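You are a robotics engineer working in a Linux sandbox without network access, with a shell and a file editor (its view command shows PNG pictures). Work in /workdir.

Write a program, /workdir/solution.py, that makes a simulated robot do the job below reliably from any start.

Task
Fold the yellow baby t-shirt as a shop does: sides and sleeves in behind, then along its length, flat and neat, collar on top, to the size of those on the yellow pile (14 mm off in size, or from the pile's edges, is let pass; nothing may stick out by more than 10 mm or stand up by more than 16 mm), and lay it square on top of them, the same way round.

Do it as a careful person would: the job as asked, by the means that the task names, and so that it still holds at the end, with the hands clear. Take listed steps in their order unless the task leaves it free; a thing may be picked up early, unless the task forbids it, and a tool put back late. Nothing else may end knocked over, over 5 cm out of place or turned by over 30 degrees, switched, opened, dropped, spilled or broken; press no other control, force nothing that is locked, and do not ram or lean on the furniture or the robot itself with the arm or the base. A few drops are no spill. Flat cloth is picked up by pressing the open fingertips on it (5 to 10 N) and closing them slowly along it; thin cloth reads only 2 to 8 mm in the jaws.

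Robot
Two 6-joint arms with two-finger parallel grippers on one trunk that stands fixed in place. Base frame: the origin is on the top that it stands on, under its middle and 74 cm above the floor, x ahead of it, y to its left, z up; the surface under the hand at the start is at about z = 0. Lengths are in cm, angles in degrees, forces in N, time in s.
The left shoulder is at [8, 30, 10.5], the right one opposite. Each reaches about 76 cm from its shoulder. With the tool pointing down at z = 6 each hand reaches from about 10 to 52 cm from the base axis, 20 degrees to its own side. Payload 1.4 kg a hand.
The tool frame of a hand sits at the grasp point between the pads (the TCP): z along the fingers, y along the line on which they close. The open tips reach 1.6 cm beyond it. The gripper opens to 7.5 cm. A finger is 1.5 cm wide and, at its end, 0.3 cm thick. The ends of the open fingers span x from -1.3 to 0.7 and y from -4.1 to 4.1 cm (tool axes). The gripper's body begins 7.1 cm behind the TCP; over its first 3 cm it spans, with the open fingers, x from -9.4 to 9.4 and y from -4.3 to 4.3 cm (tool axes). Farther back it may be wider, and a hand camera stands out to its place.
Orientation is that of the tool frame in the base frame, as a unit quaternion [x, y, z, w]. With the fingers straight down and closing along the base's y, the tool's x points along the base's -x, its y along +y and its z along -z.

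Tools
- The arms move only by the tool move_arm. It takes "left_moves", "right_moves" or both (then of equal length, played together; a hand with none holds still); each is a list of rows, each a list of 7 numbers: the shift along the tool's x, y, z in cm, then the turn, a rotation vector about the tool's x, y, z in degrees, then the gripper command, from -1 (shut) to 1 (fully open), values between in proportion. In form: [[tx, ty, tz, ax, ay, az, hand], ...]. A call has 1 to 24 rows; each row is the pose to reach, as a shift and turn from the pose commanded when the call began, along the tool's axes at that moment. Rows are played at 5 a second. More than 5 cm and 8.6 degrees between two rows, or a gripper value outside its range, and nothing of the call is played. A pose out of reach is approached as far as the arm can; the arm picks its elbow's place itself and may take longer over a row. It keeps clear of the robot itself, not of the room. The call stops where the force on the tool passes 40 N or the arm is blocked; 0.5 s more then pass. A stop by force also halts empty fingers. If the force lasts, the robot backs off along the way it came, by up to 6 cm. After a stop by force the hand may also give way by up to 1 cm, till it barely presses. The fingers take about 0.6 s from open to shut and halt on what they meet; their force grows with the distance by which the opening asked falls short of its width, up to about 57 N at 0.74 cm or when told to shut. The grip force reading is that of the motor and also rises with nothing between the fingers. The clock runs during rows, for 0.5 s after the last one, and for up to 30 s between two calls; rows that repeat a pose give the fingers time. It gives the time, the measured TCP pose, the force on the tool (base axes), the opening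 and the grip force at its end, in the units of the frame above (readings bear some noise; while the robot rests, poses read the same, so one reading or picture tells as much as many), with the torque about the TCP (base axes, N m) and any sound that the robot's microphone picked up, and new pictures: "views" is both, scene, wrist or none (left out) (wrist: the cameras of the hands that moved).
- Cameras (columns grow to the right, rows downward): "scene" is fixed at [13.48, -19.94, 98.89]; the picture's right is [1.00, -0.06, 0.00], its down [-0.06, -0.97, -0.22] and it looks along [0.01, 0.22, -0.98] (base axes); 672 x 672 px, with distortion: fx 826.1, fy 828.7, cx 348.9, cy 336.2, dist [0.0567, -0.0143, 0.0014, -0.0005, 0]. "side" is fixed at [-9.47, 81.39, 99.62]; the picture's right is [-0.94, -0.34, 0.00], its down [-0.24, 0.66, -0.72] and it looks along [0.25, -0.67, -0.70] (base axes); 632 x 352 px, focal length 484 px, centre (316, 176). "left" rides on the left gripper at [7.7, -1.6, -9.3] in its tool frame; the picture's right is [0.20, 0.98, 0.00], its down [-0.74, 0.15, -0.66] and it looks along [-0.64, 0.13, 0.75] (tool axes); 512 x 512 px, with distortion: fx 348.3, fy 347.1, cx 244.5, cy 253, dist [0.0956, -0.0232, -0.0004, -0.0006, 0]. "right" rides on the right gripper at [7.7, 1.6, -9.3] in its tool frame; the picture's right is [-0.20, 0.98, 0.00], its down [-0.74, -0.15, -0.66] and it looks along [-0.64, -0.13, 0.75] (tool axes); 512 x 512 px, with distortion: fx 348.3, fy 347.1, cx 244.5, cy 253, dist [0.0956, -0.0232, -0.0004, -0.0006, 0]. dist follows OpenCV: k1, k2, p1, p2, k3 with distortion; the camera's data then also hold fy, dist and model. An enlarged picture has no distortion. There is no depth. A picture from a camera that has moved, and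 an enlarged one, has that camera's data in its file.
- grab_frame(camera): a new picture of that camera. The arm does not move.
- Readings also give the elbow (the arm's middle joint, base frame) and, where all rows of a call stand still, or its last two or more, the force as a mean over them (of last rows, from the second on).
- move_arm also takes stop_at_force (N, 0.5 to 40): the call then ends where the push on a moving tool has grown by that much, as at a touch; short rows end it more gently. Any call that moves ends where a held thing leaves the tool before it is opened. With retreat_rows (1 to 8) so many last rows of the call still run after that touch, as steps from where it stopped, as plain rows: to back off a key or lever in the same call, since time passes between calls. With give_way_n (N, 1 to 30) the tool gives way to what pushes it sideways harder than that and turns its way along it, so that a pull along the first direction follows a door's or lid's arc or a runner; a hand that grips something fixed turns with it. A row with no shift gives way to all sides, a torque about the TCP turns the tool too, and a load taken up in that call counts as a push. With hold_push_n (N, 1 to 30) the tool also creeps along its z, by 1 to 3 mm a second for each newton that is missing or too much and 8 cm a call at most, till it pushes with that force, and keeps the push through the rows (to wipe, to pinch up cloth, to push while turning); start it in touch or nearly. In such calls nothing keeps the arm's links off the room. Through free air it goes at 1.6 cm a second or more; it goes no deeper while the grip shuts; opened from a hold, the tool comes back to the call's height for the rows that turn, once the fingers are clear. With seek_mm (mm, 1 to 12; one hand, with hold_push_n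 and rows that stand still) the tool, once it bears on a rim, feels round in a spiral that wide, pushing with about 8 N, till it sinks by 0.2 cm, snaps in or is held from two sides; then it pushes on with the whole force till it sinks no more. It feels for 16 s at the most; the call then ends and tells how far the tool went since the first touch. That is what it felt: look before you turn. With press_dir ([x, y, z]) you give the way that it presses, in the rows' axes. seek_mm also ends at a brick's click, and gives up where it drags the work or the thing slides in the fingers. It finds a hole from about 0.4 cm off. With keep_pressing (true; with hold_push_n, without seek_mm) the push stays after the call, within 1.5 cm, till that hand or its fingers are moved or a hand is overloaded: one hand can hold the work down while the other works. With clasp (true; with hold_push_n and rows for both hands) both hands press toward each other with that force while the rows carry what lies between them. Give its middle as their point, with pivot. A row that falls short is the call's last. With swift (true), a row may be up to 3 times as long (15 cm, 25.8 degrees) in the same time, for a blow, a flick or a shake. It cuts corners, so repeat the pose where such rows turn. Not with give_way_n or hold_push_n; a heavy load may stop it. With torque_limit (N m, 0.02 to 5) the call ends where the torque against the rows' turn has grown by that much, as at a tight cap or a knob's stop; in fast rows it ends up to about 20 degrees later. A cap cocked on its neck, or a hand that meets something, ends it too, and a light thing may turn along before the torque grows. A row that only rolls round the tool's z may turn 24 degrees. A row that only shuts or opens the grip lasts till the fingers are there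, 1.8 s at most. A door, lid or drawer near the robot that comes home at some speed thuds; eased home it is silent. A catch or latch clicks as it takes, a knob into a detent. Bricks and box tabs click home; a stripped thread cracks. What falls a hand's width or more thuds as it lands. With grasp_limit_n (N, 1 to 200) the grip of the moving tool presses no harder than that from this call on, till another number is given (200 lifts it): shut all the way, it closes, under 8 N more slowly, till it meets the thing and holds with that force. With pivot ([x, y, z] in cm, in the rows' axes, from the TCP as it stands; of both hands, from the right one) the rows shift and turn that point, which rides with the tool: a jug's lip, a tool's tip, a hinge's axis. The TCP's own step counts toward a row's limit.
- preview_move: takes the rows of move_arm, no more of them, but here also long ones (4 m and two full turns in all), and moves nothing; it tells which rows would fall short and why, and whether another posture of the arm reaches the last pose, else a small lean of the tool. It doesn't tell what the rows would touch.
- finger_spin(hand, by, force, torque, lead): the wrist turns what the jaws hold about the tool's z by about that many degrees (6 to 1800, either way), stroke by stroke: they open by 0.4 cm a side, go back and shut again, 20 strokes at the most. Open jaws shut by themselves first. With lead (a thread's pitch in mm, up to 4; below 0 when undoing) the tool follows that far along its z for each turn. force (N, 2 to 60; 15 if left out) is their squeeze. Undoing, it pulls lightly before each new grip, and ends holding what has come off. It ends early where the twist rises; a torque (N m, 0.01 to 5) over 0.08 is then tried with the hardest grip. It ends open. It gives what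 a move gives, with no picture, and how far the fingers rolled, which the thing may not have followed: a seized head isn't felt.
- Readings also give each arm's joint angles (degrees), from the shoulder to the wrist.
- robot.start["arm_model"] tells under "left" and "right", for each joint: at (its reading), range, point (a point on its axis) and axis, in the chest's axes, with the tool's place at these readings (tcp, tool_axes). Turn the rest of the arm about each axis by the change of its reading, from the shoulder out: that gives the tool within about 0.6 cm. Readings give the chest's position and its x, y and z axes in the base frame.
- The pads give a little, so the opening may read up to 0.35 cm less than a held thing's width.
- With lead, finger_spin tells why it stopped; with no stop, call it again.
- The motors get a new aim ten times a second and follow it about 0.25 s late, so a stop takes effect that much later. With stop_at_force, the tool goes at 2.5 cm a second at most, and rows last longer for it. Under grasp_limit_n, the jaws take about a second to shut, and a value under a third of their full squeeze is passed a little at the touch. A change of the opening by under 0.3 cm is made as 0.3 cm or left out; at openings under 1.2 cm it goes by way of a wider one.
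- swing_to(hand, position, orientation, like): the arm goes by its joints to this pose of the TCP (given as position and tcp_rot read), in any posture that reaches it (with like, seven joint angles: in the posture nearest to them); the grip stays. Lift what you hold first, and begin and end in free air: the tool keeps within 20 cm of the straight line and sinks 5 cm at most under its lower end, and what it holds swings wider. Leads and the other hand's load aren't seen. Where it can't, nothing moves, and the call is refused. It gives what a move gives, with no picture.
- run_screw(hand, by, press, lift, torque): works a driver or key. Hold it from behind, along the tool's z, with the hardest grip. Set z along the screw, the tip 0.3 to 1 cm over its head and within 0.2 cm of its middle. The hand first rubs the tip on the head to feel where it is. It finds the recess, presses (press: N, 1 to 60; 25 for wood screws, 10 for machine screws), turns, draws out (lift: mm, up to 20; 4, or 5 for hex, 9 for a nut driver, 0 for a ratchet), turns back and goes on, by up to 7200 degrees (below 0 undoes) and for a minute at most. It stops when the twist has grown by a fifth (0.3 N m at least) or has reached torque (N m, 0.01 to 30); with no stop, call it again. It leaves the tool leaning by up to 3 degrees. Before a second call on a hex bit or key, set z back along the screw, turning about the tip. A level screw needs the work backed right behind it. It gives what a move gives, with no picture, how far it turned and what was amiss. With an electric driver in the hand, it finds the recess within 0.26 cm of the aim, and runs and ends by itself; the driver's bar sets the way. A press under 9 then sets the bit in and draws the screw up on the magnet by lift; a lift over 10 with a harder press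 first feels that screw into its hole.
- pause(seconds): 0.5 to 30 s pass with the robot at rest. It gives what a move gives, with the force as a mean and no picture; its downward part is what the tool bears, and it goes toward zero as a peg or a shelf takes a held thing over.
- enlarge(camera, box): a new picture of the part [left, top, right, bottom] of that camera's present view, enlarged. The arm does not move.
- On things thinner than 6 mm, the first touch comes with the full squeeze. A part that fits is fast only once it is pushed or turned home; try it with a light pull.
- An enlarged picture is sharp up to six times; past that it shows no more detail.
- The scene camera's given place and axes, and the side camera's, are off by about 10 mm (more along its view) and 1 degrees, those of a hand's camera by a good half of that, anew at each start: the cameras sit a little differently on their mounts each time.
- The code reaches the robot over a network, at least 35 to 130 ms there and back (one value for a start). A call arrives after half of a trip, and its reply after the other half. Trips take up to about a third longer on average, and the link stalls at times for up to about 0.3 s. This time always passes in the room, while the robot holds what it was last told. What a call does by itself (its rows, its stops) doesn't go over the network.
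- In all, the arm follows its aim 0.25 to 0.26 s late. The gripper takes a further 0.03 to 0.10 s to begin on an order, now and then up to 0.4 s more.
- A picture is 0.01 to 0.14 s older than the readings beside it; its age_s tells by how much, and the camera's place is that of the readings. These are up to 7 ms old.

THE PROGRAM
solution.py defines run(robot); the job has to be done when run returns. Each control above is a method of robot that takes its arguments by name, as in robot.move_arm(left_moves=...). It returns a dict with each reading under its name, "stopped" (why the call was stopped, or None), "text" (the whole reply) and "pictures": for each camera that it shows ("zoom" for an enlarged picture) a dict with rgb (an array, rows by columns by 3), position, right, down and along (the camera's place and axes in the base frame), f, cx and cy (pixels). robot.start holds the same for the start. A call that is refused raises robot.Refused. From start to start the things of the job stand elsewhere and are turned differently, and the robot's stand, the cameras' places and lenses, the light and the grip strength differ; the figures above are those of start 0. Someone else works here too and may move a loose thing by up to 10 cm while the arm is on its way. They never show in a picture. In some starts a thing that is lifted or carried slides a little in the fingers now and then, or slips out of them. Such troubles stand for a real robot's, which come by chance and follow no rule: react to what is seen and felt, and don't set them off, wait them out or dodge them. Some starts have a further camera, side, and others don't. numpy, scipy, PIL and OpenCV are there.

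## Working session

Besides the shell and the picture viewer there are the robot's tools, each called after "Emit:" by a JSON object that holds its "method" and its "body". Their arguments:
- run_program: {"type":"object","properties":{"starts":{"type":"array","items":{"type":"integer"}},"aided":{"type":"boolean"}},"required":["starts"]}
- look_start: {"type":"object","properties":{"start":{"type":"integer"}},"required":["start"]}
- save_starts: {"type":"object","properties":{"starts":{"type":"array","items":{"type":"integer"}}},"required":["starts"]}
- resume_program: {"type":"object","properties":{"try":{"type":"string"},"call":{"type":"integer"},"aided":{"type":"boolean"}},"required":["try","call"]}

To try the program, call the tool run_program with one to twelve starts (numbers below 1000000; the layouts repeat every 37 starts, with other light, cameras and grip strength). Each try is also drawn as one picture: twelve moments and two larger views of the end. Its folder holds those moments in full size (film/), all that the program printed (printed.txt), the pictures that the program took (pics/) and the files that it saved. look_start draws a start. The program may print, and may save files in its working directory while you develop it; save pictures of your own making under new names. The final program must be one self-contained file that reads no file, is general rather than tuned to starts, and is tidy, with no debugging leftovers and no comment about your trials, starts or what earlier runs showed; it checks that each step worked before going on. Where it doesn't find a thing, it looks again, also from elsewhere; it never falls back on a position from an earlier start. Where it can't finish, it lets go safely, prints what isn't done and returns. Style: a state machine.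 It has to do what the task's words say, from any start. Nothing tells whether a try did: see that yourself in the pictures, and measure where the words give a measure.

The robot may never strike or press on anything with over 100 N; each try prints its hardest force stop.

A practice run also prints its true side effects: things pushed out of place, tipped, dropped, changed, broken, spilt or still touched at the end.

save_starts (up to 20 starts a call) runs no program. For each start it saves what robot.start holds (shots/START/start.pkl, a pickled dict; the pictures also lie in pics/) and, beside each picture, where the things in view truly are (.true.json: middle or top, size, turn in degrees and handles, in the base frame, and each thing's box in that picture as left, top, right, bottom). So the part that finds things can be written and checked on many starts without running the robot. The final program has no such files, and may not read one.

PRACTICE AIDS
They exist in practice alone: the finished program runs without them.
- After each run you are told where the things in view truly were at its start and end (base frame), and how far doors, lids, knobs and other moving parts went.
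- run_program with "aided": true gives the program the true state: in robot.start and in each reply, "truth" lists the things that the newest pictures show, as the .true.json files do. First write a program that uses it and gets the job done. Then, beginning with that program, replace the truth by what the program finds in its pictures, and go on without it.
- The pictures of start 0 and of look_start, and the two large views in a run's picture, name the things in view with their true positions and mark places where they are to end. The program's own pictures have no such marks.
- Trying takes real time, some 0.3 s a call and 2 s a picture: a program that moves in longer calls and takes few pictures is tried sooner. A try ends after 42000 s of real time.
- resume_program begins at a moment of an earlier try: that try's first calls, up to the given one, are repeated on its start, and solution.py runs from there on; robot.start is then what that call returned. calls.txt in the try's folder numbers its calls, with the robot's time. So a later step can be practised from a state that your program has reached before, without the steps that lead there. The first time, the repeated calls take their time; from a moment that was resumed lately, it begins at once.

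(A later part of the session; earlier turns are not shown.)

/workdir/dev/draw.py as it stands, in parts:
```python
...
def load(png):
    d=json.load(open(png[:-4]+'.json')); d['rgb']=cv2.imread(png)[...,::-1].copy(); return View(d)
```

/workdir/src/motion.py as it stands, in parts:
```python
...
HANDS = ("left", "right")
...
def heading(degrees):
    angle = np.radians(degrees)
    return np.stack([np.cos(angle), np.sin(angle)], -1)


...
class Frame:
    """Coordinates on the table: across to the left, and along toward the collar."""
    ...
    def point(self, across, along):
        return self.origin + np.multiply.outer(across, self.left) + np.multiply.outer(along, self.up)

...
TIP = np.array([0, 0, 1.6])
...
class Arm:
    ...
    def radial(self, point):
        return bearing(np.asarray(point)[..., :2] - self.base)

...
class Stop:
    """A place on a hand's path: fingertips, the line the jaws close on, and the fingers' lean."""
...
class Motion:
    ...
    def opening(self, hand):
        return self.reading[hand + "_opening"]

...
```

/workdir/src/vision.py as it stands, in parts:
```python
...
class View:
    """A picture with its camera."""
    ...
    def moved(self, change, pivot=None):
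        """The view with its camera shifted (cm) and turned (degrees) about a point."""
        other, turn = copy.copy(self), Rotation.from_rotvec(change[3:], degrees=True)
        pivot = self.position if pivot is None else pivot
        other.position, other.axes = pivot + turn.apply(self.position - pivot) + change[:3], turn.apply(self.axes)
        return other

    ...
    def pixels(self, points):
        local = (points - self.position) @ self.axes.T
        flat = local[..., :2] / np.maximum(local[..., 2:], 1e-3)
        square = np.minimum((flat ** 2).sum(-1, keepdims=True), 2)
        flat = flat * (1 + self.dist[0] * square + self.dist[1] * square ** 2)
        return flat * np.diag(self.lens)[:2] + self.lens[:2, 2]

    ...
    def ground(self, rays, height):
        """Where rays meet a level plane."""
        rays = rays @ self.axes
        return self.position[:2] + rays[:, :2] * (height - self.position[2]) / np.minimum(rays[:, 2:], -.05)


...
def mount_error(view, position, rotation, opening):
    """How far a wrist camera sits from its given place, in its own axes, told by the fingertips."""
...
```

View /workdir/tmp/a.jpg

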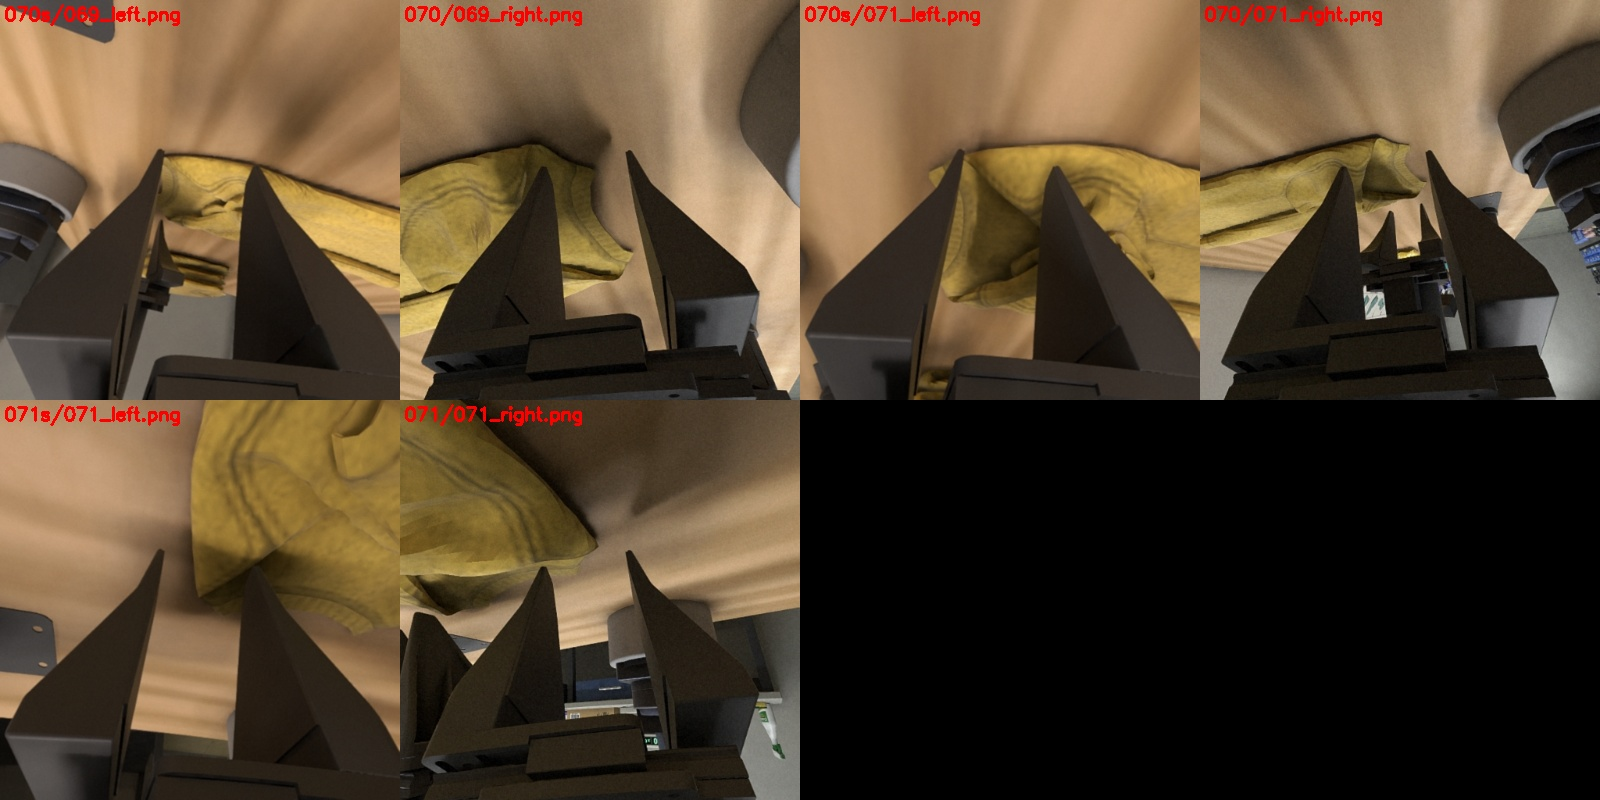

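```bash
cd /workdir
cat > solution.py <<'E'
import sys; sys.path.insert(0,'/workdir/dev')
from g import *
@safe
def run(robot):
    b=Dev(robot); D=[]; L=LAY[b.start%37]; P=Frame(L['pile'][:2],L['yaw']+90); b.pile=P
    def keep(name,cams):
        r={k:v for k,v in b.reading.items() if k not in('pictures','truth')}; r['pictures']={c:b.reading['pictures'][c] for c in cams}; r['name']=name; r['aim']=dict(b.aim); D.append(r)
    b.go({h:[Stop((27,42*SIDE[h],14))] for h in HANDS},views='both',opening=7.5); keep('park',('scene','left','right'))
    for lean,(x,y) in ((55,(42,14)),(55,(40,4)),(55,(22,5)),(40,(30,10)),(55,(24,17))):
        try: b.go({h:[Stop((x,SIDE[h]*y,9),90,(2,2,2),(0,-SIDE[h]*lean))] for h in HANDS},opening=0,views='scene'); keep('tip',('scene',))
        except Trouble as e: b.log(e)
    h='left' if P.origin[1]>0 else 'right'; b.go({OTHER[h]:[Stop((27,42*SIDE[OTHER[h]],14))]},opening=7.5)
    a=b.arm[h].radial(P.origin)
    for name,off,jaws,lean,z in (('side',a+90,a,30,11),('side',a-90,a,30,11),('rad',a,a+90,10,10)):
        v=heading(off); tip=P.origin-v*(6 if name=='side' else 3)*0
        for sgn in (1,):
            try: b.go({h:[Stop(at(tip,z),jaws,(2,1,1),-v*lean)]},opening=7.5,views='wrist'); keep(name,(h,))
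            except Trouble as e: b.log(e)
    pickle.dump(dict(D=D,truth=robot.start['truth'],start={k:v for k,v in robot.start.items() if k!='truth'}),open('data.pkl','wb'))
E
python3 - <<'E'
import pickle
for i in range(37):
    s=pickle.load(open(f'/workdir/shots/{i}/start.pkl','rb')); print(i,[round(v) for v in s['pictures']['scene']['position']],end=' ')
E
```

```text
0 [13, -20, 99] 1 [17, -8, 97] 2 [27, -21, 98] 3 [11, -11, 96] 4 [31, -16, 99] 5 [14, -8, 99] 6 [16, -3, 97] 7 [24, 7, 98] 8 [-2, -4, 93] 9 [28, -16, 95] 10 [26, -15, 98] 11 [18, -17, 96] 12 [22, -1, 101] 13 [34, -8, 97] 14 [-2, 7, 94] 15 [31, -7, 97] 16 [32, -17, 98] 17 [28, 23, 98] 18 [16, 12, 97] 19 [6, 13, 95] 20 [6, -4, 99] 21 [31, -16, 97] 22 [29, 9, 98] 23 [12, 10, 99] 24 [-3, 1, 95] 25 [31, 20, 95] 26 [-2, 14, 99] 27 [10, -12, 101] 28 [3, 5, 98] 29 [7, 10, 101] 30 [8, 17, 95] 31 [-13, -12, 96] 32 [10, -8, 101] 33 [13, 24, 98] 34 [32, 18, 98] 35 [27, 10, 97] 36 [28, 12, 99] 
```

Emit:
{"method": "run_program", "body": {"starts": [0,20,31,33,23,28], "aided": true}}

```text
start 0: the program ran to its end; ended at 20 s after 10 calls; force stops 0; side effects: none; picture: runs/072_start0/film.png
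truly, at the start (base frame, cm): yellow baby t-shirt middle [20.5, 1.5, 1.7], its own corners (two of the hem, then the upper outer ends) [[21.0, 5.8, 0.2], [18.4, 2.6, 0.2], [28.9, -4.2, 0.2], [13.4, -1.0, 1.2]], the middle of its top edge [16.7, 9.4, 0.3], 35% lying open; folded baby t-shirt middle [22.5, -26.2, 5.0], turned -89.0 degrees; folded baby t-shirt middle [22.9, -26.9, 3.0], turned -88.0 degrees; folded baby t-shirt middle [23.2, -26.4, 1.0], turned -91.0 degrees; aloe sample pack middle [5.5, 54.5, 1.2], turned -86.0 degrees
truly, at the end (base frame, cm): yellow baby t-shirt middle [20.5, 1.5, 1.7], its own corners (two of the hem, then the upper outer ends) [[21.0, 5.8, 0.2], [18.4, 2.6, 0.2], [28.9, -4.2, 0.2], [13.4, -1.0, 1.2]], the middle of its top edge [16.7, 9.4, 0.3], 35% lying open; folded baby t-shirt middle [22.5, -26.2, 5.0], turned -89.0 degrees; folded baby t-shirt middle [22.9, -26.9, 3.0], turned -88.0 degrees; folded baby t-shirt middle [23.2, -26.4, 1.0], turned -91.0 degrees; camomile sample pack middle [24.5, 54.5, 1.2], turned -88.0 degrees; rose sample pack middle [15.0, 54.5, 1.2], turned -95.0 degrees; teal sample box inner wall middle [15.0, 68.2, 0.2], turned to -0.0 degrees (shut 90.0, open 0.0); teal sample box wall top middle [15.0, 70.9, 0.2], turned to -0.0 degrees (shut 90.0, open 0.0); teal sample box right front ear middle [27.6, 73.6, 0.2], turned to -0.0 degrees (shut 90.0, open 0.0); teal sample box front wall middle [15.0, 73.7, 0.2], turned to -0.0 degrees (shut 90.0, open 0.0)
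truly, parts that move: teal sample box inner wall turns from 90 (shut) to 0 (open) degrees: -0 at the start, -0 to -0 on the way, -0 at the end; teal sample box wall top turns from 90 (shut) to 0 (open) degrees: -0 at the start, -0 to -0 on the way, -0 at the end; teal sample box right front ear turns from 90 (shut) to 0 (open) degrees: -0 at the start, -0 to -0 on the way, -0 at the end; teal sample box front wall turns from 90 (shut) to 0 (open) degrees: -0 at the start, -0 to -0 on the way, -0 at the end

start 20: the program ran to its end; ended at 21 s after 10 calls; force stops 0; side effects: none; picture: runs/072_start20/film.png
truly, at the start (base frame, cm): yellow baby t-shirt middle [20.2, 13.7, 1.7], its own corners (two of the hem, then the upper outer ends) [[20.9, 18.0, 0.2], [18.2, 14.9, 0.2], [28.3, 7.6, 0.2], [13.0, 11.5, 1.2]], the middle of its top edge [16.8, 21.8, 0.3], 35% lying open; folded baby t-shirt middle [23.5, -17.6, 5.0], turned -109.0 degrees; folded baby t-shirt middle [23.4, -19.2, 3.0], turned -108.0 degrees; folded baby t-shirt middle [24.1, -18.7, 1.0], turned -111.0 degrees
truly, at the end (base frame, cm): yellow baby t-shirt middle [20.2, 13.7, 1.7], its own corners (two of the hem, then the upper outer ends) [[20.9, 18.0, 0.2], [18.2, 14.9, 0.2], [28.3, 7.6, 0.2], [13.0, 11.5, 1.2]], the middle of its top edge [16.8, 21.8, 0.3], 35% lying open; folded baby t-shirt middle [23.5, -17.6, 5.0], turned -109.0 degrees; folded baby t-shirt middle [23.3, -19.3, 3.0], turned -108.0 degrees; folded baby t-shirt middle [24.1, -18.7, 1.0], turned -111.0 degrees; camomile sample pack middle [24.5, 64.5, 1.2], turned -88.0 degrees; rose sample pack middle [15.0, 64.5, 1.2], turned -95.0 degrees; teal sample box inner wall middle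 [15.0, 78.2, 0.2], turned to -0.0 degrees (shut 90.0, open 0.0); teal sample box wall top middle [15.0, 80.9, 0.2], turned to -0.0 degrees (shut 90.0, open 0.0); teal sample box right front ear middle [27.6, 83.6, 0.2], turned to -0.0 degrees (shut 90.0, open 0.0)
truly, parts that move: teal sample box inner wall turns from 90 (shut) to 0 (open) degrees: -0 at the start, -0 to -0 on the way, -0 at the end; teal sample box wall top turns from 90 (shut) to 0 (open) degrees: -0 at the start, -0 to -0 on the way, -0 at the end; teal sample box right front ear turns from 90 (shut) to 0 (open) degrees: -0 at the start, -0 to -0 on the way, -0 at the end

start 31: the program ran to its end; ended at 21 s after 10 calls; force stops 0; side effects: none; picture: runs/072_start31/film.png
truly, at the start (base frame, cm): yellow baby t-shirt middle [21.0, 4.8, 1.7], its own corners (two of the hem, then the upper outer ends) [[22.4, 8.9, 0.2], [19.2, 6.3, 0.2], [27.9, -2.6, 0.2], [13.5, 4.0, 1.2]], the middle of its top edge [19.0, 13.4, 0.3], 35% lying open; folded baby t-shirt middle [30.5, -24.1, 5.0], turned -99.0 degrees; folded baby t-shirt middle [30.5, -25.4, 3.0], turned -98.0 degrees; folded baby t-shirt middle [31.1, -25.1, 1.0], turned -101.0 degrees; camomile sample pack middle [24.5, 54.5, 1.2], turned -88.0 degrees; rose sample pack middle [15.0, 54.5, 1.2], turned -95.0 degrees
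truly, at the end (base frame, cm): yellow baby t-shirt middle [21.0, 4.8, 1.7], its own corners (two of the hem, then the upper outer ends) [[22.4, 8.9, 0.2], [19.2, 6.3, 0.2], [27.9, -2.6, 0.2], [13.5, 4.0, 1.2]], the middle of its top edge [19.0, 13.4, 0.3], 35% lying open; folded baby t-shirt middle [30.5, -24.1, 5.0], turned -99.0 degrees; folded baby t-shirt middle [30.5, -25.4, 3.0], turned -98.0 degrees; folded baby t-shirt middle [31.1, -25.1, 1.0], turned -101.0 degrees; camomile sample pack middle [24.5, 54.5, 1.2], turned -88.0 degrees; rose sample pack middle [15.0, 54.5, 1.2], turned -95.0 degrees; teal sample box inner wall middle [15.0, 68.2, 0.2], turned to -0.0 degrees (shut 90.0, open 0.0); teal sample box wall top middle [15.0, 70.9, 0.2], turned to -0.0 degrees (shut 90.0, open 0.0); teal sample box right front ear middle [27.6, 73.6, 0.2], turned to -0.0 degrees (shut 90.0, open 0.0); teal sample box front wall middle [15.0, 73.7, 0.2], turned to -0.0 degrees (shut 90.0, open 0.0)
truly, parts that move: teal sample box inner wall turns from 90 (shut) to 0 (open) degrees: -0 at the start, -0 to -0 on the way, -0 at the end; teal sample box wall top turns from 90 (shut) to 0 (open) degrees: -0 at the start, -0 to -0 on the way, -0 at the end; teal sample box right front ear turns from 90 (shut) to 0 (open) degrees: -0 at the start, -0 to -0 on the way, -0 at the end; teal sample box front wall turns from 90 (shut) to 0 (open) degrees: -0 at the start, -0 to -0 on the way, -0 at the end

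start 33: the program ran to its end; ended at 20 s after 10 calls; force stops 0; side effects: none; picture: runs/072_start33/film.png
truly, at the start (base frame, cm): yellow baby t-shirt middle [19.8, -1.3, 1.7], its own corners (two of the hem, then the upper outer ends) [[22.7, 1.9, 0.2], [18.7, 0.8, 0.2], [23.5, -10.8, 0.2], [12.5, 0.7, 1.2]], the middle of its top edge [21.2, 7.3, 0.3], 34% lying open; folded baby t-shirt middle [30.9, -31.1, 5.0], turned -118.0 degrees; folded baby t-shirt middle [30.6, -32.2, 3.0], turned -117.0 degrees; folded baby t-shirt middle [31.4, -31.8, 1.0], turned -120.0 degrees
truly, at the end (base frame, cm): yellow baby t-shirt middle [19.8, -1.3, 1.7], its own corners (two of the hem, then the upper outer ends) [[22.7, 1.9, 0.2], [18.7, 0.8, 0.2], [23.5, -10.8, 0.2], [12.5, 0.7, 1.2]], the middle of its top edge [21.2, 7.3, 0.3], 34% lying open; folded baby t-shirt middle [30.9, -31.1, 5.0], turned -118.0 degrees; folded baby t-shirt middle [30.6, -32.2, 3.0], turned -117.0 degrees; folded baby t-shirt middle [31.4, -31.8, 1.0], turned -120.0 degrees; camomile sample pack middle [24.5, 54.5, 1.2], turned -88.0 degrees; rose sample pack middle [15.0, 54.5, 1.2], turned -95.0 degrees; aloe sample pack middle [5.5, 54.5, 1.2], turned -86.0 degrees; teal sample box inner wall middle [15.0, 68.2, 0.2], turned to -0.0 degrees (shut 90.0, open 0.0); teal sample box wall top middle [15.0, 70.9, 0.2], turned to -0.0 degrees (shut 90.0, open 0.0); teal sample box right front ear middle [27.6, 73.6, 0.2], turned to -0.0 degrees (shut 90.0, open 0.0); teal sample box front wall middle [15.0, 73.7, 0.2], turned to -0.0 degrees (shut 90.0, open 0.0); teal sample box left front ear middle [2.4, 73.6, 0.2], turned to -0.0 degrees (shut 90.0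, open 0.0)
truly, parts that move: teal sample box inner wall turns from 90 (shut) to 0 (open) degrees: -0 at the start, -0 to -0 on the way, -0 at the end; teal sample box wall top turns from 90 (shut) to 0 (open) degrees: -0 at the start, -0 to -0 on the way, -0 at the end; teal sample box right front ear turns from 90 (shut) to 0 (open) degrees: -0 at the start, -0 to -0 on the way, -0 at the end; teal sample box front wall turns from 90 (shut) to 0 (open) degrees: -0 at the start, -0 to -0 on the way, -0 at the end; teal sample box left front ear turns from 90 (shut) to 0 (open) degrees: -0 at the start, -0 to -0 on the way, -0 at the end

start 23: the program ran to its end; ended at 20 s after 10 calls; force stops 0; side effects: none; picture: runs/072_start23/film.png
truly, at the start (base frame, cm): yellow baby t-shirt middle [20.3, 1.3, 1.7], its own corners (two of the hem, then the upper outer ends) [[18.5, -2.6, 0.2], [22.0, -0.4, 0.2], [14.2, 9.4, 0.2], [27.9, 1.4, 1.2]], the middle of its top edge [21.4, -7.4, 0.3], 34% lying open; folded baby t-shirt middle [24.9, 32.3, 5.0], turned 100.0 degrees; folded baby t-shirt middle [24.5, 32.4, 3.0], turned 101.0 degrees; folded baby t-shirt middle [24.1, 31.7, 1.0], turned 99.0 degrees
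truly, at the end (base frame, cm): yellow baby t-shirt middle [20.3, 1.3, 1.7], its own corners (two of the hem, then the upper outer ends) [[18.5, -2.6, 0.2], [22.0, -0.4, 0.2], [14.2, 9.4, 0.2], [27.9, 1.4, 1.2]], the middle of its top edge [21.4, -7.4, 0.3], 34% lying open; folded baby t-shirt middle [24.9, 32.3, 5.0], turned 100.0 degrees; folded baby t-shirt middle [24.5, 32.4, 3.0], turned 101.0 degrees; folded baby t-shirt middle [24.1, 31.7, 1.0], turned 99.0 degrees; rose sample pack middle [25.0, -54.5, 1.2], turned 85.0 degrees; aloe sample pack middle [34.5, -54.5, 1.2], turned 94.0 degrees; camomile sample pack middle [15.5, -54.5, 1.2], turned 92.0 degrees; teal sample box inner wall middle [25.0, -68.2, 0.2], turned to -0.0 degrees (shut 90.0, open 0.0); teal sample box wall top middle [25.0, -70.9, 0.2], turned to -0.0 degrees (shut 90.0, open 0.0); teal sample box front wall middle [25.0, -73.7, 0.2], turned to -0.0 degrees (shut 90.0, open 0.0)
truly, parts that move: teal sample box inner wall turns from 90 (shut) to 0 (open) degrees: -0 at the start, -0 to -0 on the way, -0 at the end; teal sample box wall top turns from 90 (shut) to 0 (open) degrees: -0 at the start, -0 to -0 on the way, -0 at the end; teal sample box front wall turns from 90 (shut) to 0 (open) degrees: -0 at the start, -0 to -0 on the way, -0 at the end; teal sample box left front ear turns from 90 (shut) to 0 (open) degrees: -0 at the start, -0 to -0 on the way, -0 at the end

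start 28: the program ran to its end; ended at 22 s after 10 calls; force stops 0; side effects: none; picture: runs/072_start28/film.png
truly, at the start (base frame, cm): yellow baby t-shirt middle [16.7, 2.3, 1.7], its own corners (two of the hem, then the upper outer ends) [[14.9, -1.6, 0.2], [18.4, 0.6, 0.2], [10.6, 10.4, 0.2], [24.3, 2.4, 1.2]], the middle of its top edge [17.8, -6.4, 0.3], 34% lying open; folded baby t-shirt middle [25.1, 26.4, 5.0], turned 75.0 degrees; folded baby t-shirt middle [25.2, 28.0, 3.0], turned 76.0 degrees; folded baby t-shirt middle [24.5, 27.5, 1.0], turned 74.0 degrees
truly, at the end (base frame, cm): yellow baby t-shirt middle [16.7, 2.3, 1.7], its own corners (two of the hem, then the upper outer ends) [[14.9, -1.6, 0.2], [18.4, 0.6, 0.2], [10.6, 10.4, 0.2], [24.3, 2.4, 1.2]], the middle of its top edge [17.8, -6.4, 0.3], 34% lying open; folded baby t-shirt middle [25.1, 26.4, 5.0], turned 75.0 degrees; folded baby t-shirt middle [25.2, 28.0, 3.0], turned 76.0 degrees; folded baby t-shirt middle [24.5, 27.5, 1.0], turned 74.0 degrees; rose sample pack middle [25.0, -54.5, 1.2], turned 85.0 degrees; aloe sample pack middle [34.5, -54.5, 1.2], turned 94.0 degrees; camomile sample pack middle [15.5, -54.5, 1.2], turned 92.0 degrees; teal sample box inner wall middle [25.0, -68.2, 0.2], turned to -0.0 degrees (shut 90.0, open 0.0); teal sample box wall top middle [25.0, -70.9, 0.2], turned to -0.0 degrees (shut 90.0, open 0.0); teal sample box front wall middle [25.0, -73.7, 0.2], turned to -0.0 degrees (shut 90.0, open 0.0)
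truly, parts that move: teal sample box inner wall turns from 90 (shut) to 0 (open) degrees: -0 at the start, -0 to -0 on the way, -0 at the end; teal sample box wall top turns from 90 (shut) to 0 (open) degrees: -0 at the start, -0 to -0 on the way, -0 at the end; teal sample box front wall turns from 90 (shut) to 0 (open) degrees: -0 at the start, -0 to -0 on the way, -0 at the end
```

```bash
cd /workdir && cat > tmp/t1.py <<'E'
import sys,pickle,glob; sys.path[:0]=['/workdir/src']
from vision import *
T=[];W=[]
for r in sorted(glob.glob('/workdir/runs/072_start*')):
    d=pickle.load(open(r+'/data.pkl','rb')); row=[]
    for x in d['D']:
        if x['name']=='tip':
            v=View(x['pictures']['scene'])
            for h in HANDS:
                tip=np.array(x[h+'_position'])+Rotation.from_quat(x[h+'_tcp_rot']).apply(TIP); u=v.pixels(tip)
                im=cv2.resize(cv2.getRectSubPix(v.rgb,(90,90),tuple(float(a) for a in u)),(150,150)); cv2.drawMarker(im,(75,75),(255,0,0),0,8); row.append(im)
        elif x['name']!='park': W.append(cv2.resize(list(x['pictures'].values())[0]['rgb'],(250,250)))
    T.append(np.hstack(row+[0*row[0]]*(10-len(row))))
W+=[0*W[0]]*(-len(W)%6)
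cv2.imwrite('/workdir/tmp/a.jpg',np.vstack(T)[...,::-1]); cv2.imwrite('/workdir/tmp/b.jpg',np.vstack([np.hstack(W[i:i+6]) for i in range(0,len(W),6)])[...,::-1])
E
python3 tmp/t1.py; grep -h -E 'TROUBLE|no clear' runs/072*/log.txt
```

```text
TROUBLE a pose is out of reach ['left hand out of reach, approached as far as the arm can: row 8 (row 8: joint 6 at its end (1 is at the shoulder); short by 0.2 cm and 6.0 degrees)']
TROUBLE a pose is out of reach ['right hand out of reach, approached as far as the arm can: row 8 (row 8: joint 6 at its end (1 is at the shoulder); short by 0.2 cm and 8.0 degrees)']
TROUBLE a pose is out of reach ['right hand out of reach, approached as far as the arm can: row 3 (row 3: joint 6 at its end (1 is at the shoulder); short by 0.1 cm and 7.0 degrees)']
```

View /workdir/tmp/a.jpg

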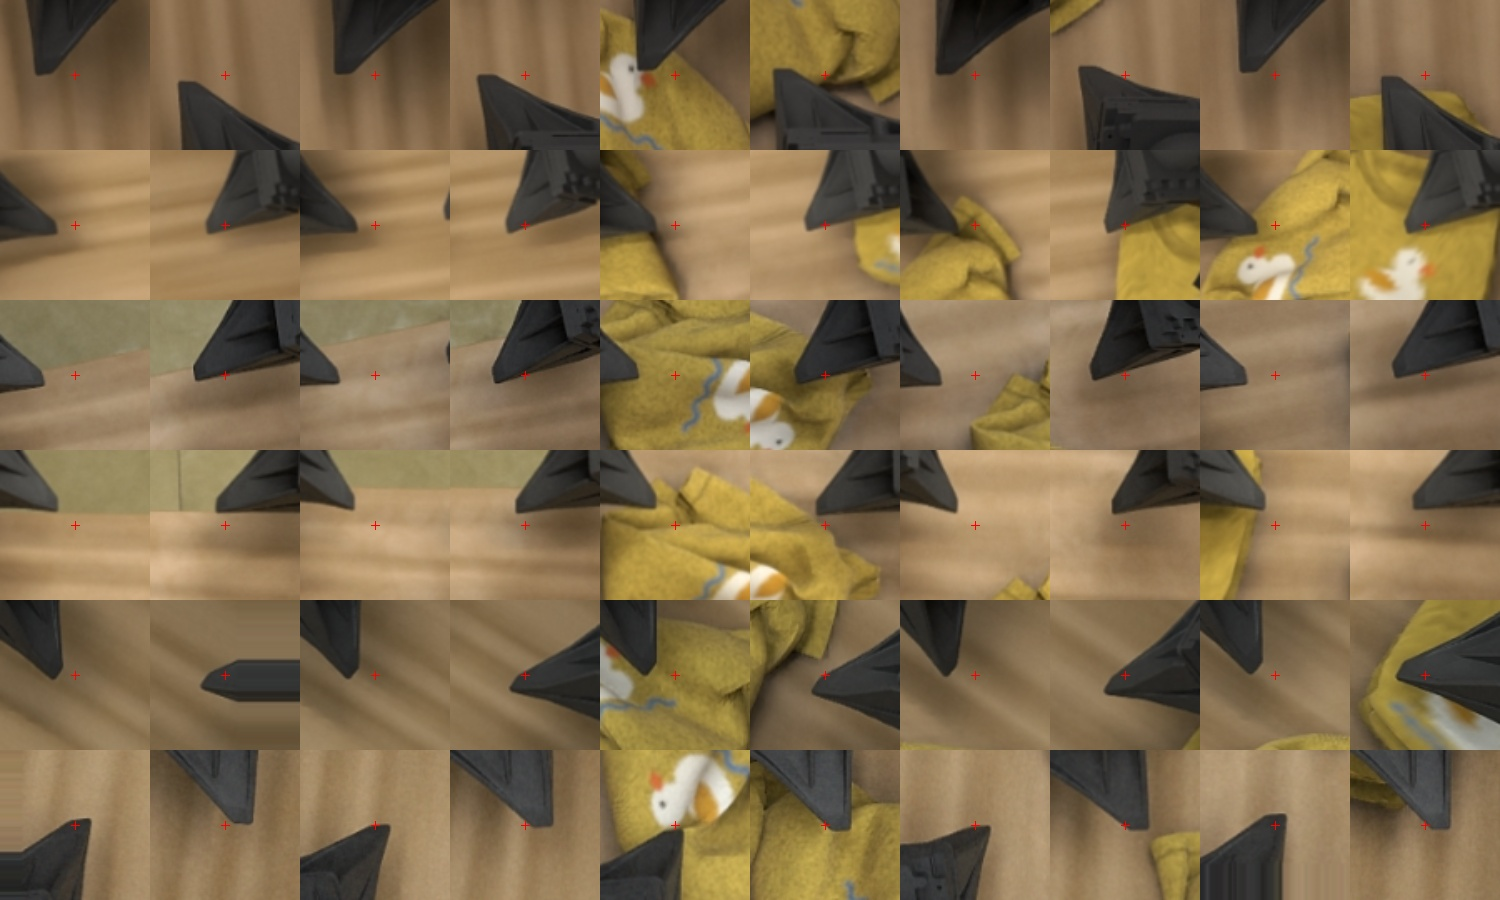

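View /workdir/tmp/b.jpg

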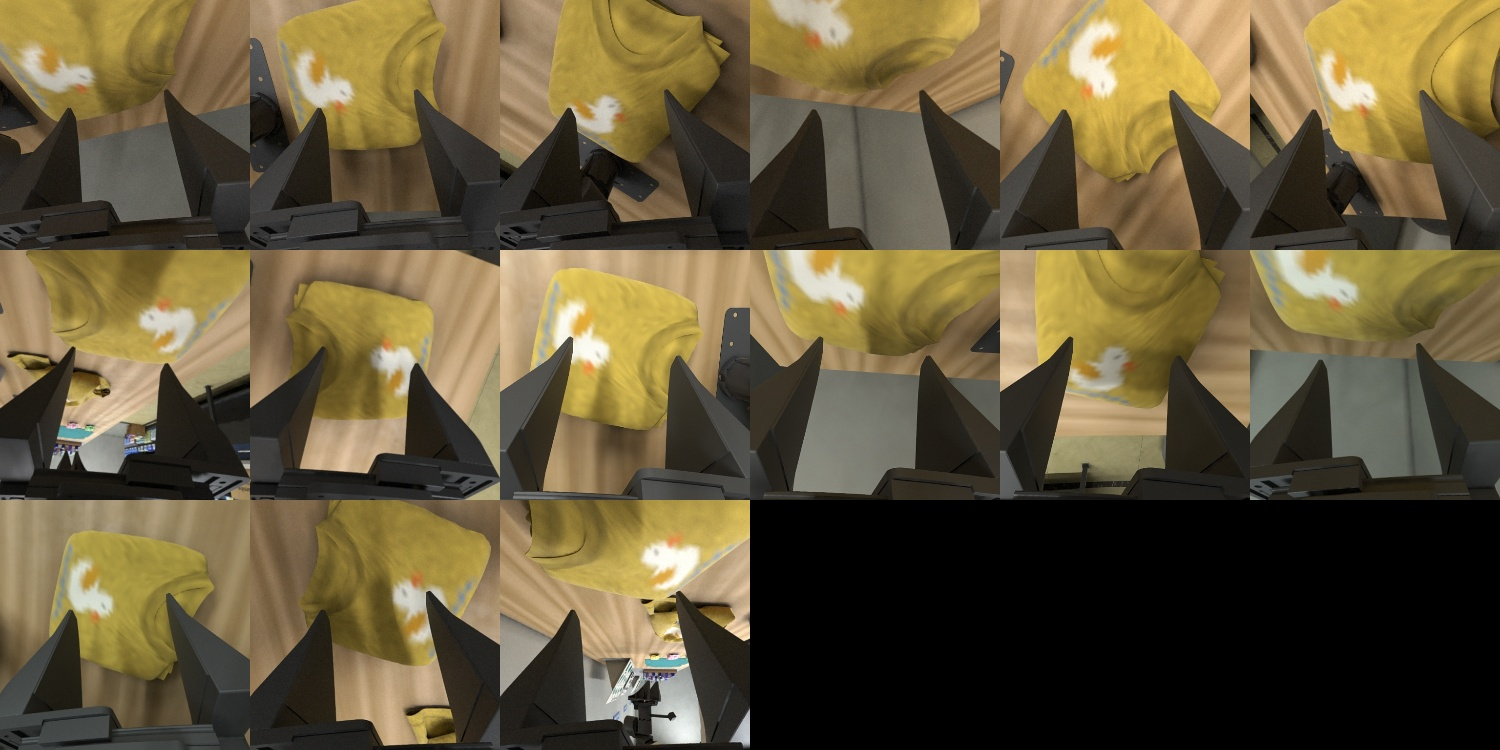

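```bash
cd /workdir && cat > tmp/t2.py <<'E'
import sys,pickle,glob; sys.path[:0]=['/workdir/src']
from vision import *
S=[]
for r in sorted(glob.glob('/workdir/runs/072_start*')):
    d=pickle.load(open(r+'/data.pkl','rb'))
    for x in d['D']:
        if x['name']=='tip':
            v=View(x['pictures']['scene'])
            for h in HANDS: S.append((r,h,v,np.array(x[h+'_position']),Rotation.from_quat(x[h+'_tcp_rot'])))
def hull(p): 
    a,b,c,d,t,u=p
    return np.array([[x,s*y,z] for x,y,z in((a,t,1.6),(b,t,1.6),(c,u,-2),(d,u,-2)) for s in(1,-1)])
def find(v,pos,rot,H,K=3):
    u=v.pixels(pos+rot.apply(TIP))
    if (u<25).any() or (u>np.array(v.rgb.shape[1::-1])-25).any(): return None,0
    patch=cv2.resize(cv2.getRectSubPix(v.rgb,(110,110),tuple(float(a) for a in u)),None,fx=K,fy=K).astype(np.float32)
    val=patch[...,0]+patch[...,1]-patch[...,2]; lo,hi=np.percentile(val,[3,70]); dark=np.clip((hi-val)/(hi-lo)*4-2.4,-1,1)
    R=16*K; t=np.zeros((2*R+1,)*2,np.uint8); cv2.fillConvexPoly(t,cv2.convexHull(np.round(((v.pixels(pos+rot.apply(H))-u)*K+R)*16).astype(np.int32)),255,cv2.LINE_AA,4)
    w=(t/127.5-1).astype(np.float32); near=cv2.GaussianBlur(w,(0,0),2*K); Y,X=np.mgrid[-R:R+1,-R:R+1]; w=((w-near)*(np.hypot(X,Y)<R-2*K)).astype(np.float32)
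    sc=cv2.matchTemplate(dark.astype(np.float32),w,cv2.TM_CCORR)/np.abs(w).sum(); _,m,_,loc=cv2.minMaxLoc(sc)
    return u+(np.array(loc)+R-(110*K-1)/2)/K,m
if __name__=='__main__':
    p=np.array([-.75,.75,-3.3,.9,.3,1.2])
    def score(p): return np.mean([find(v,pos,rot,hull(p))[1] for r,h,v,pos,rot in S[::2]+S[1::4]])
    best=score(p); print(best)
    for step in(.3,.15):
        for i in (0,2,3,4,5):
            for s in(1,-1):
                while 1:
                    q=p.copy(); q[i]+=s*step; c=score(q)
                    if c>best and q[4]>.1: p,best=q,c
                    else: break
    print(p,best); print(np.round([find(v,pos,rot,hull(p))[1] for r,h,v,pos,rot in S],2))
    for r in sorted({s[0] for s in S}):
        M=[(h,v,pos+rot.apply(TIP),find(v,pos,rot,hull(p))) for q,h,v,pos,rot in S if q==r]; M=[m for m in M if m[3][1]>.45]; v=M[0][1]
        rays=v.rays([m[3][0] for m in M]); P=np.array([m[2] for m in M])
        f=lambda c:(v.moved(c).ground(rays,P[:,2:])-P[:,:2]).ravel()
        c=optimize.least_squares(lambda c:np.r_[f(c)/.15,c/[1.2,1.2,3,1.2,1.2,1.2]],np.zeros(6)).x
        print(r[-7:],c.round(2),''.join(m[0][0] for m in M),(f(c)*10).round().astype(int).reshape(-1,2).tolist())
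E
time python3 tmp/t2.py
```

```text
0.5566860768530104
[-0.3   0.75 -3.15  0.6   0.15  1.2 ] 0.7217714932229784
[0.73 0.78 0.73 0.7  0.78 0.7  0.68 0.65 0.72 0.78 0.63 0.65 0.62 0.69
 0.45 0.68 0.57 0.68 0.63 0.66 0.85 0.84 0.85 0.82 0.79 0.72 0.84 0.81
 0.85 0.74 0.76 0.79 0.79 0.79 0.78 0.68 0.8  0.77 0.78 0.71 0.79 0.
 0.77 0.82 0.81 0.81 0.76 0.77 0.76 0.82 0.85 0.83 0.84 0.79 0.79 0.77
 0.81 0.77 0.   0.76]
_start0 [ 0.83  0.11 -1.06 -0.26 -1.08  0.96] lrlrlrlrlr [[-1, 2], [0, -3], [1, 2], [-3, 0], [3, 1], [-4, 0], [0, -1], [0, 3], [2, -2], [3, -2]]
start20 [-0.38 -0.27 -0.12 -0.71 -0.01 -0.3 ] lrlrrlrlr [[-1, 1], [-1, -1], [1, 1], [0, -1], [3, -1], [0, 1], [0, 0], [0, 0], [-1, 0]]
start23 [-0.77 -1.99 -0.8  -0.15 -0.19 -0.52] lrlrlrlrlr [[-2, -1], [-1, -2], [0, 4], [-2, -2], [4, 4], [-2, -2], [0, 3], [1, 0], [0, -3], [2, -1]]
start28 [-1.41 -0.66 -2.26 -0.33 -0.18 -0.04] lrlrlrlrlr [[-2, 2], [-1, -3], [0, 7], [-3, -4], [3, 4], [-1, -4], [0, 3], [-2, 0], [2, -5], [3, 1]]
start31 [-0.93  0.75 -2.25 -1.11 -1.42  0.3 ] llrlrlrlr [[-1, 0], [0, 4], [-1, -5], [1, 4], [-1, -8], [0, 4], [-3, -3], [2, -1], [4, 6]]
start33 [-1.03 -0.6  -0.03 -0.07 -0.44  1.7 ] lrlrlrlrr [[-1, 0], [0, -1], [2, 2], [-4, 1], [5, 0], [-3, -1], [0, 0], [0, 0], [0, -1]]
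real	0m4.306s
user	0m4.455s
sys	0m0.299s
```

```bash
cd /workdir && cat > tmp/t3.py <<'E'
from t2 import *
p=np.array([-.3,.75,-3.15,.6,.15,1.2]); CAL={}
for r in sorted({s[0] for s in S}):
    M=[(h,v,pos+rot.apply(TIP),find(v,pos,rot,hull(p))) for q,h,v,pos,rot in S if q==r]; M=[m for m in M if m[3][1]>.5]; v=M[0][1]
    rays=v.rays([m[3][0] for m in M]); P=np.array([m[2] for m in M]); sg=np.array([[SIDE[m[0]]] for m in M])
    f=lambda c:(v.moved(c[:6]).ground(rays,P[:,2:])-P[:,:2]-sg*c[6:]).ravel()
    c=optimize.least_squares(lambda c:np.r_[f(c)/.1,c/[1.2,1.2,3,1.2,1.2,1.2,.5,.5]],np.zeros(8)).x; CAL[r]=c
    print(r[-7:],c.round(2),''.join(m[0][0] for m in M),str((f(c)*10).round().astype(int).reshape(-1,2).tolist()).replace(' ',''))
T=[]
for r in sorted(CAL):
    d=pickle.load(open(r+'/data.pkl','rb')); t=d['truth']; t=t['things'] if isinstance(t,dict) else t; top=max([x for x in t if x['name'].startswith('folded')],key=lambda x:x['centre'][2]); F=Frame(top['centre'][:2],top['yaw']+90)
    U,L=np.meshgrid(np.linspace(12,-12,300),np.linspace(12,-12,300),indexing='ij'); P=np.dstack([F.point(L,U),np.full(U.shape,5.6)]); row=[]
    def draw(v):
        im=cv2.remap(v.rgb,v.pixels(P).astype(np.float32),None,cv2.INTER_LINEAR); cv2.rectangle(im,(int((12-8.15)*12.5),int((12-8.9)*12.5)),(int((12+8.15)*12.5),int((12+8.9)*12.5)),(255,0,0),1); cv2.drawMarker(im,(150,150),(0,0,255),0,10); return im
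    best=None
    for x in d['D']:
        if x['name'] in('side','rad'):
            h=list(x['pictures'])[0]; v=View(x['pictures'][h]); m=mount_error(v,np.array(x[h+'_position']),Rotation.from_quat(x[h+'_tcp_rot']),x[h+'_opening'])
            if m is not None: v=v.moved(np.r_[m@v.axes,0,0,0])
            if best is None or v.axes[2][2]<best.axes[2][2]: best=v
    T.append(np.vstack([draw(best),draw(View([x for x in d['D'] if x['name']=='tip'][0]['pictures']['scene']).moved(CAL[r][:6]))]))
cv2.imwrite('/workdir/tmp/a.jpg',np.hstack(T)[...,::-1])
E
cd tmp && python3 t3.py
```

```text
_start0 [ 0.04 -1.38 -1.26  0.75 -1.43  0.37  0.24  0.12] lrlrlrlrlr [[-1,1],[0,-4],[-1,1],[-1,-1],[1,0],[-3,2],[-1,-1],[1,4],[1,-1],[3,-1]]
start20 [ 0.16 -0.39  0.8  -0.72  0.45 -0.14 -0.04  0.14] lrlrrlrlr [[-1,1],[0,-1],[1,0],[0,0],[2,0],[0,0],[-1,1],[-1,-1],[-1,0]]
start23 [ 0.72 -3.09  1.49  0.69  0.97 -0.85  0.14  0.33] lrlrlrlrlr [[-1,-2],[1,-2],[1,1],[0,1],[2,2],[-3,1],[-1,2],[1,1],[-1,-2],[1,0]]
start28 [ 1.64 -1.91  2.48  0.69  2.45 -0.5   0.23  0.6 ] lrlrlrlrlr [[0,0],[0,-2],[1,2],[1,-1],[0,1],[-2,0],[-1,1],[-1,2],[1,-4],[1,1]]
start31 [ 1.41 -0.31  3.82 -0.89  1.36  0.58  0.01  0.7 ] llrlrlrlr [[1,-1],[1,-1],[1,0],[-1,0],[-2,-4],[-1,2],[-2,-1],[0,1],[3,5]]
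start33 [ 0.63 -1.67  1.72  0.97  0.51  0.81  0.33  0.09] lrlrlrlrr [[0,-1],[1,-2],[0,0],[-1,1],[2,1],[-1,0],[-2,0],[1,1],[0,0]]
```

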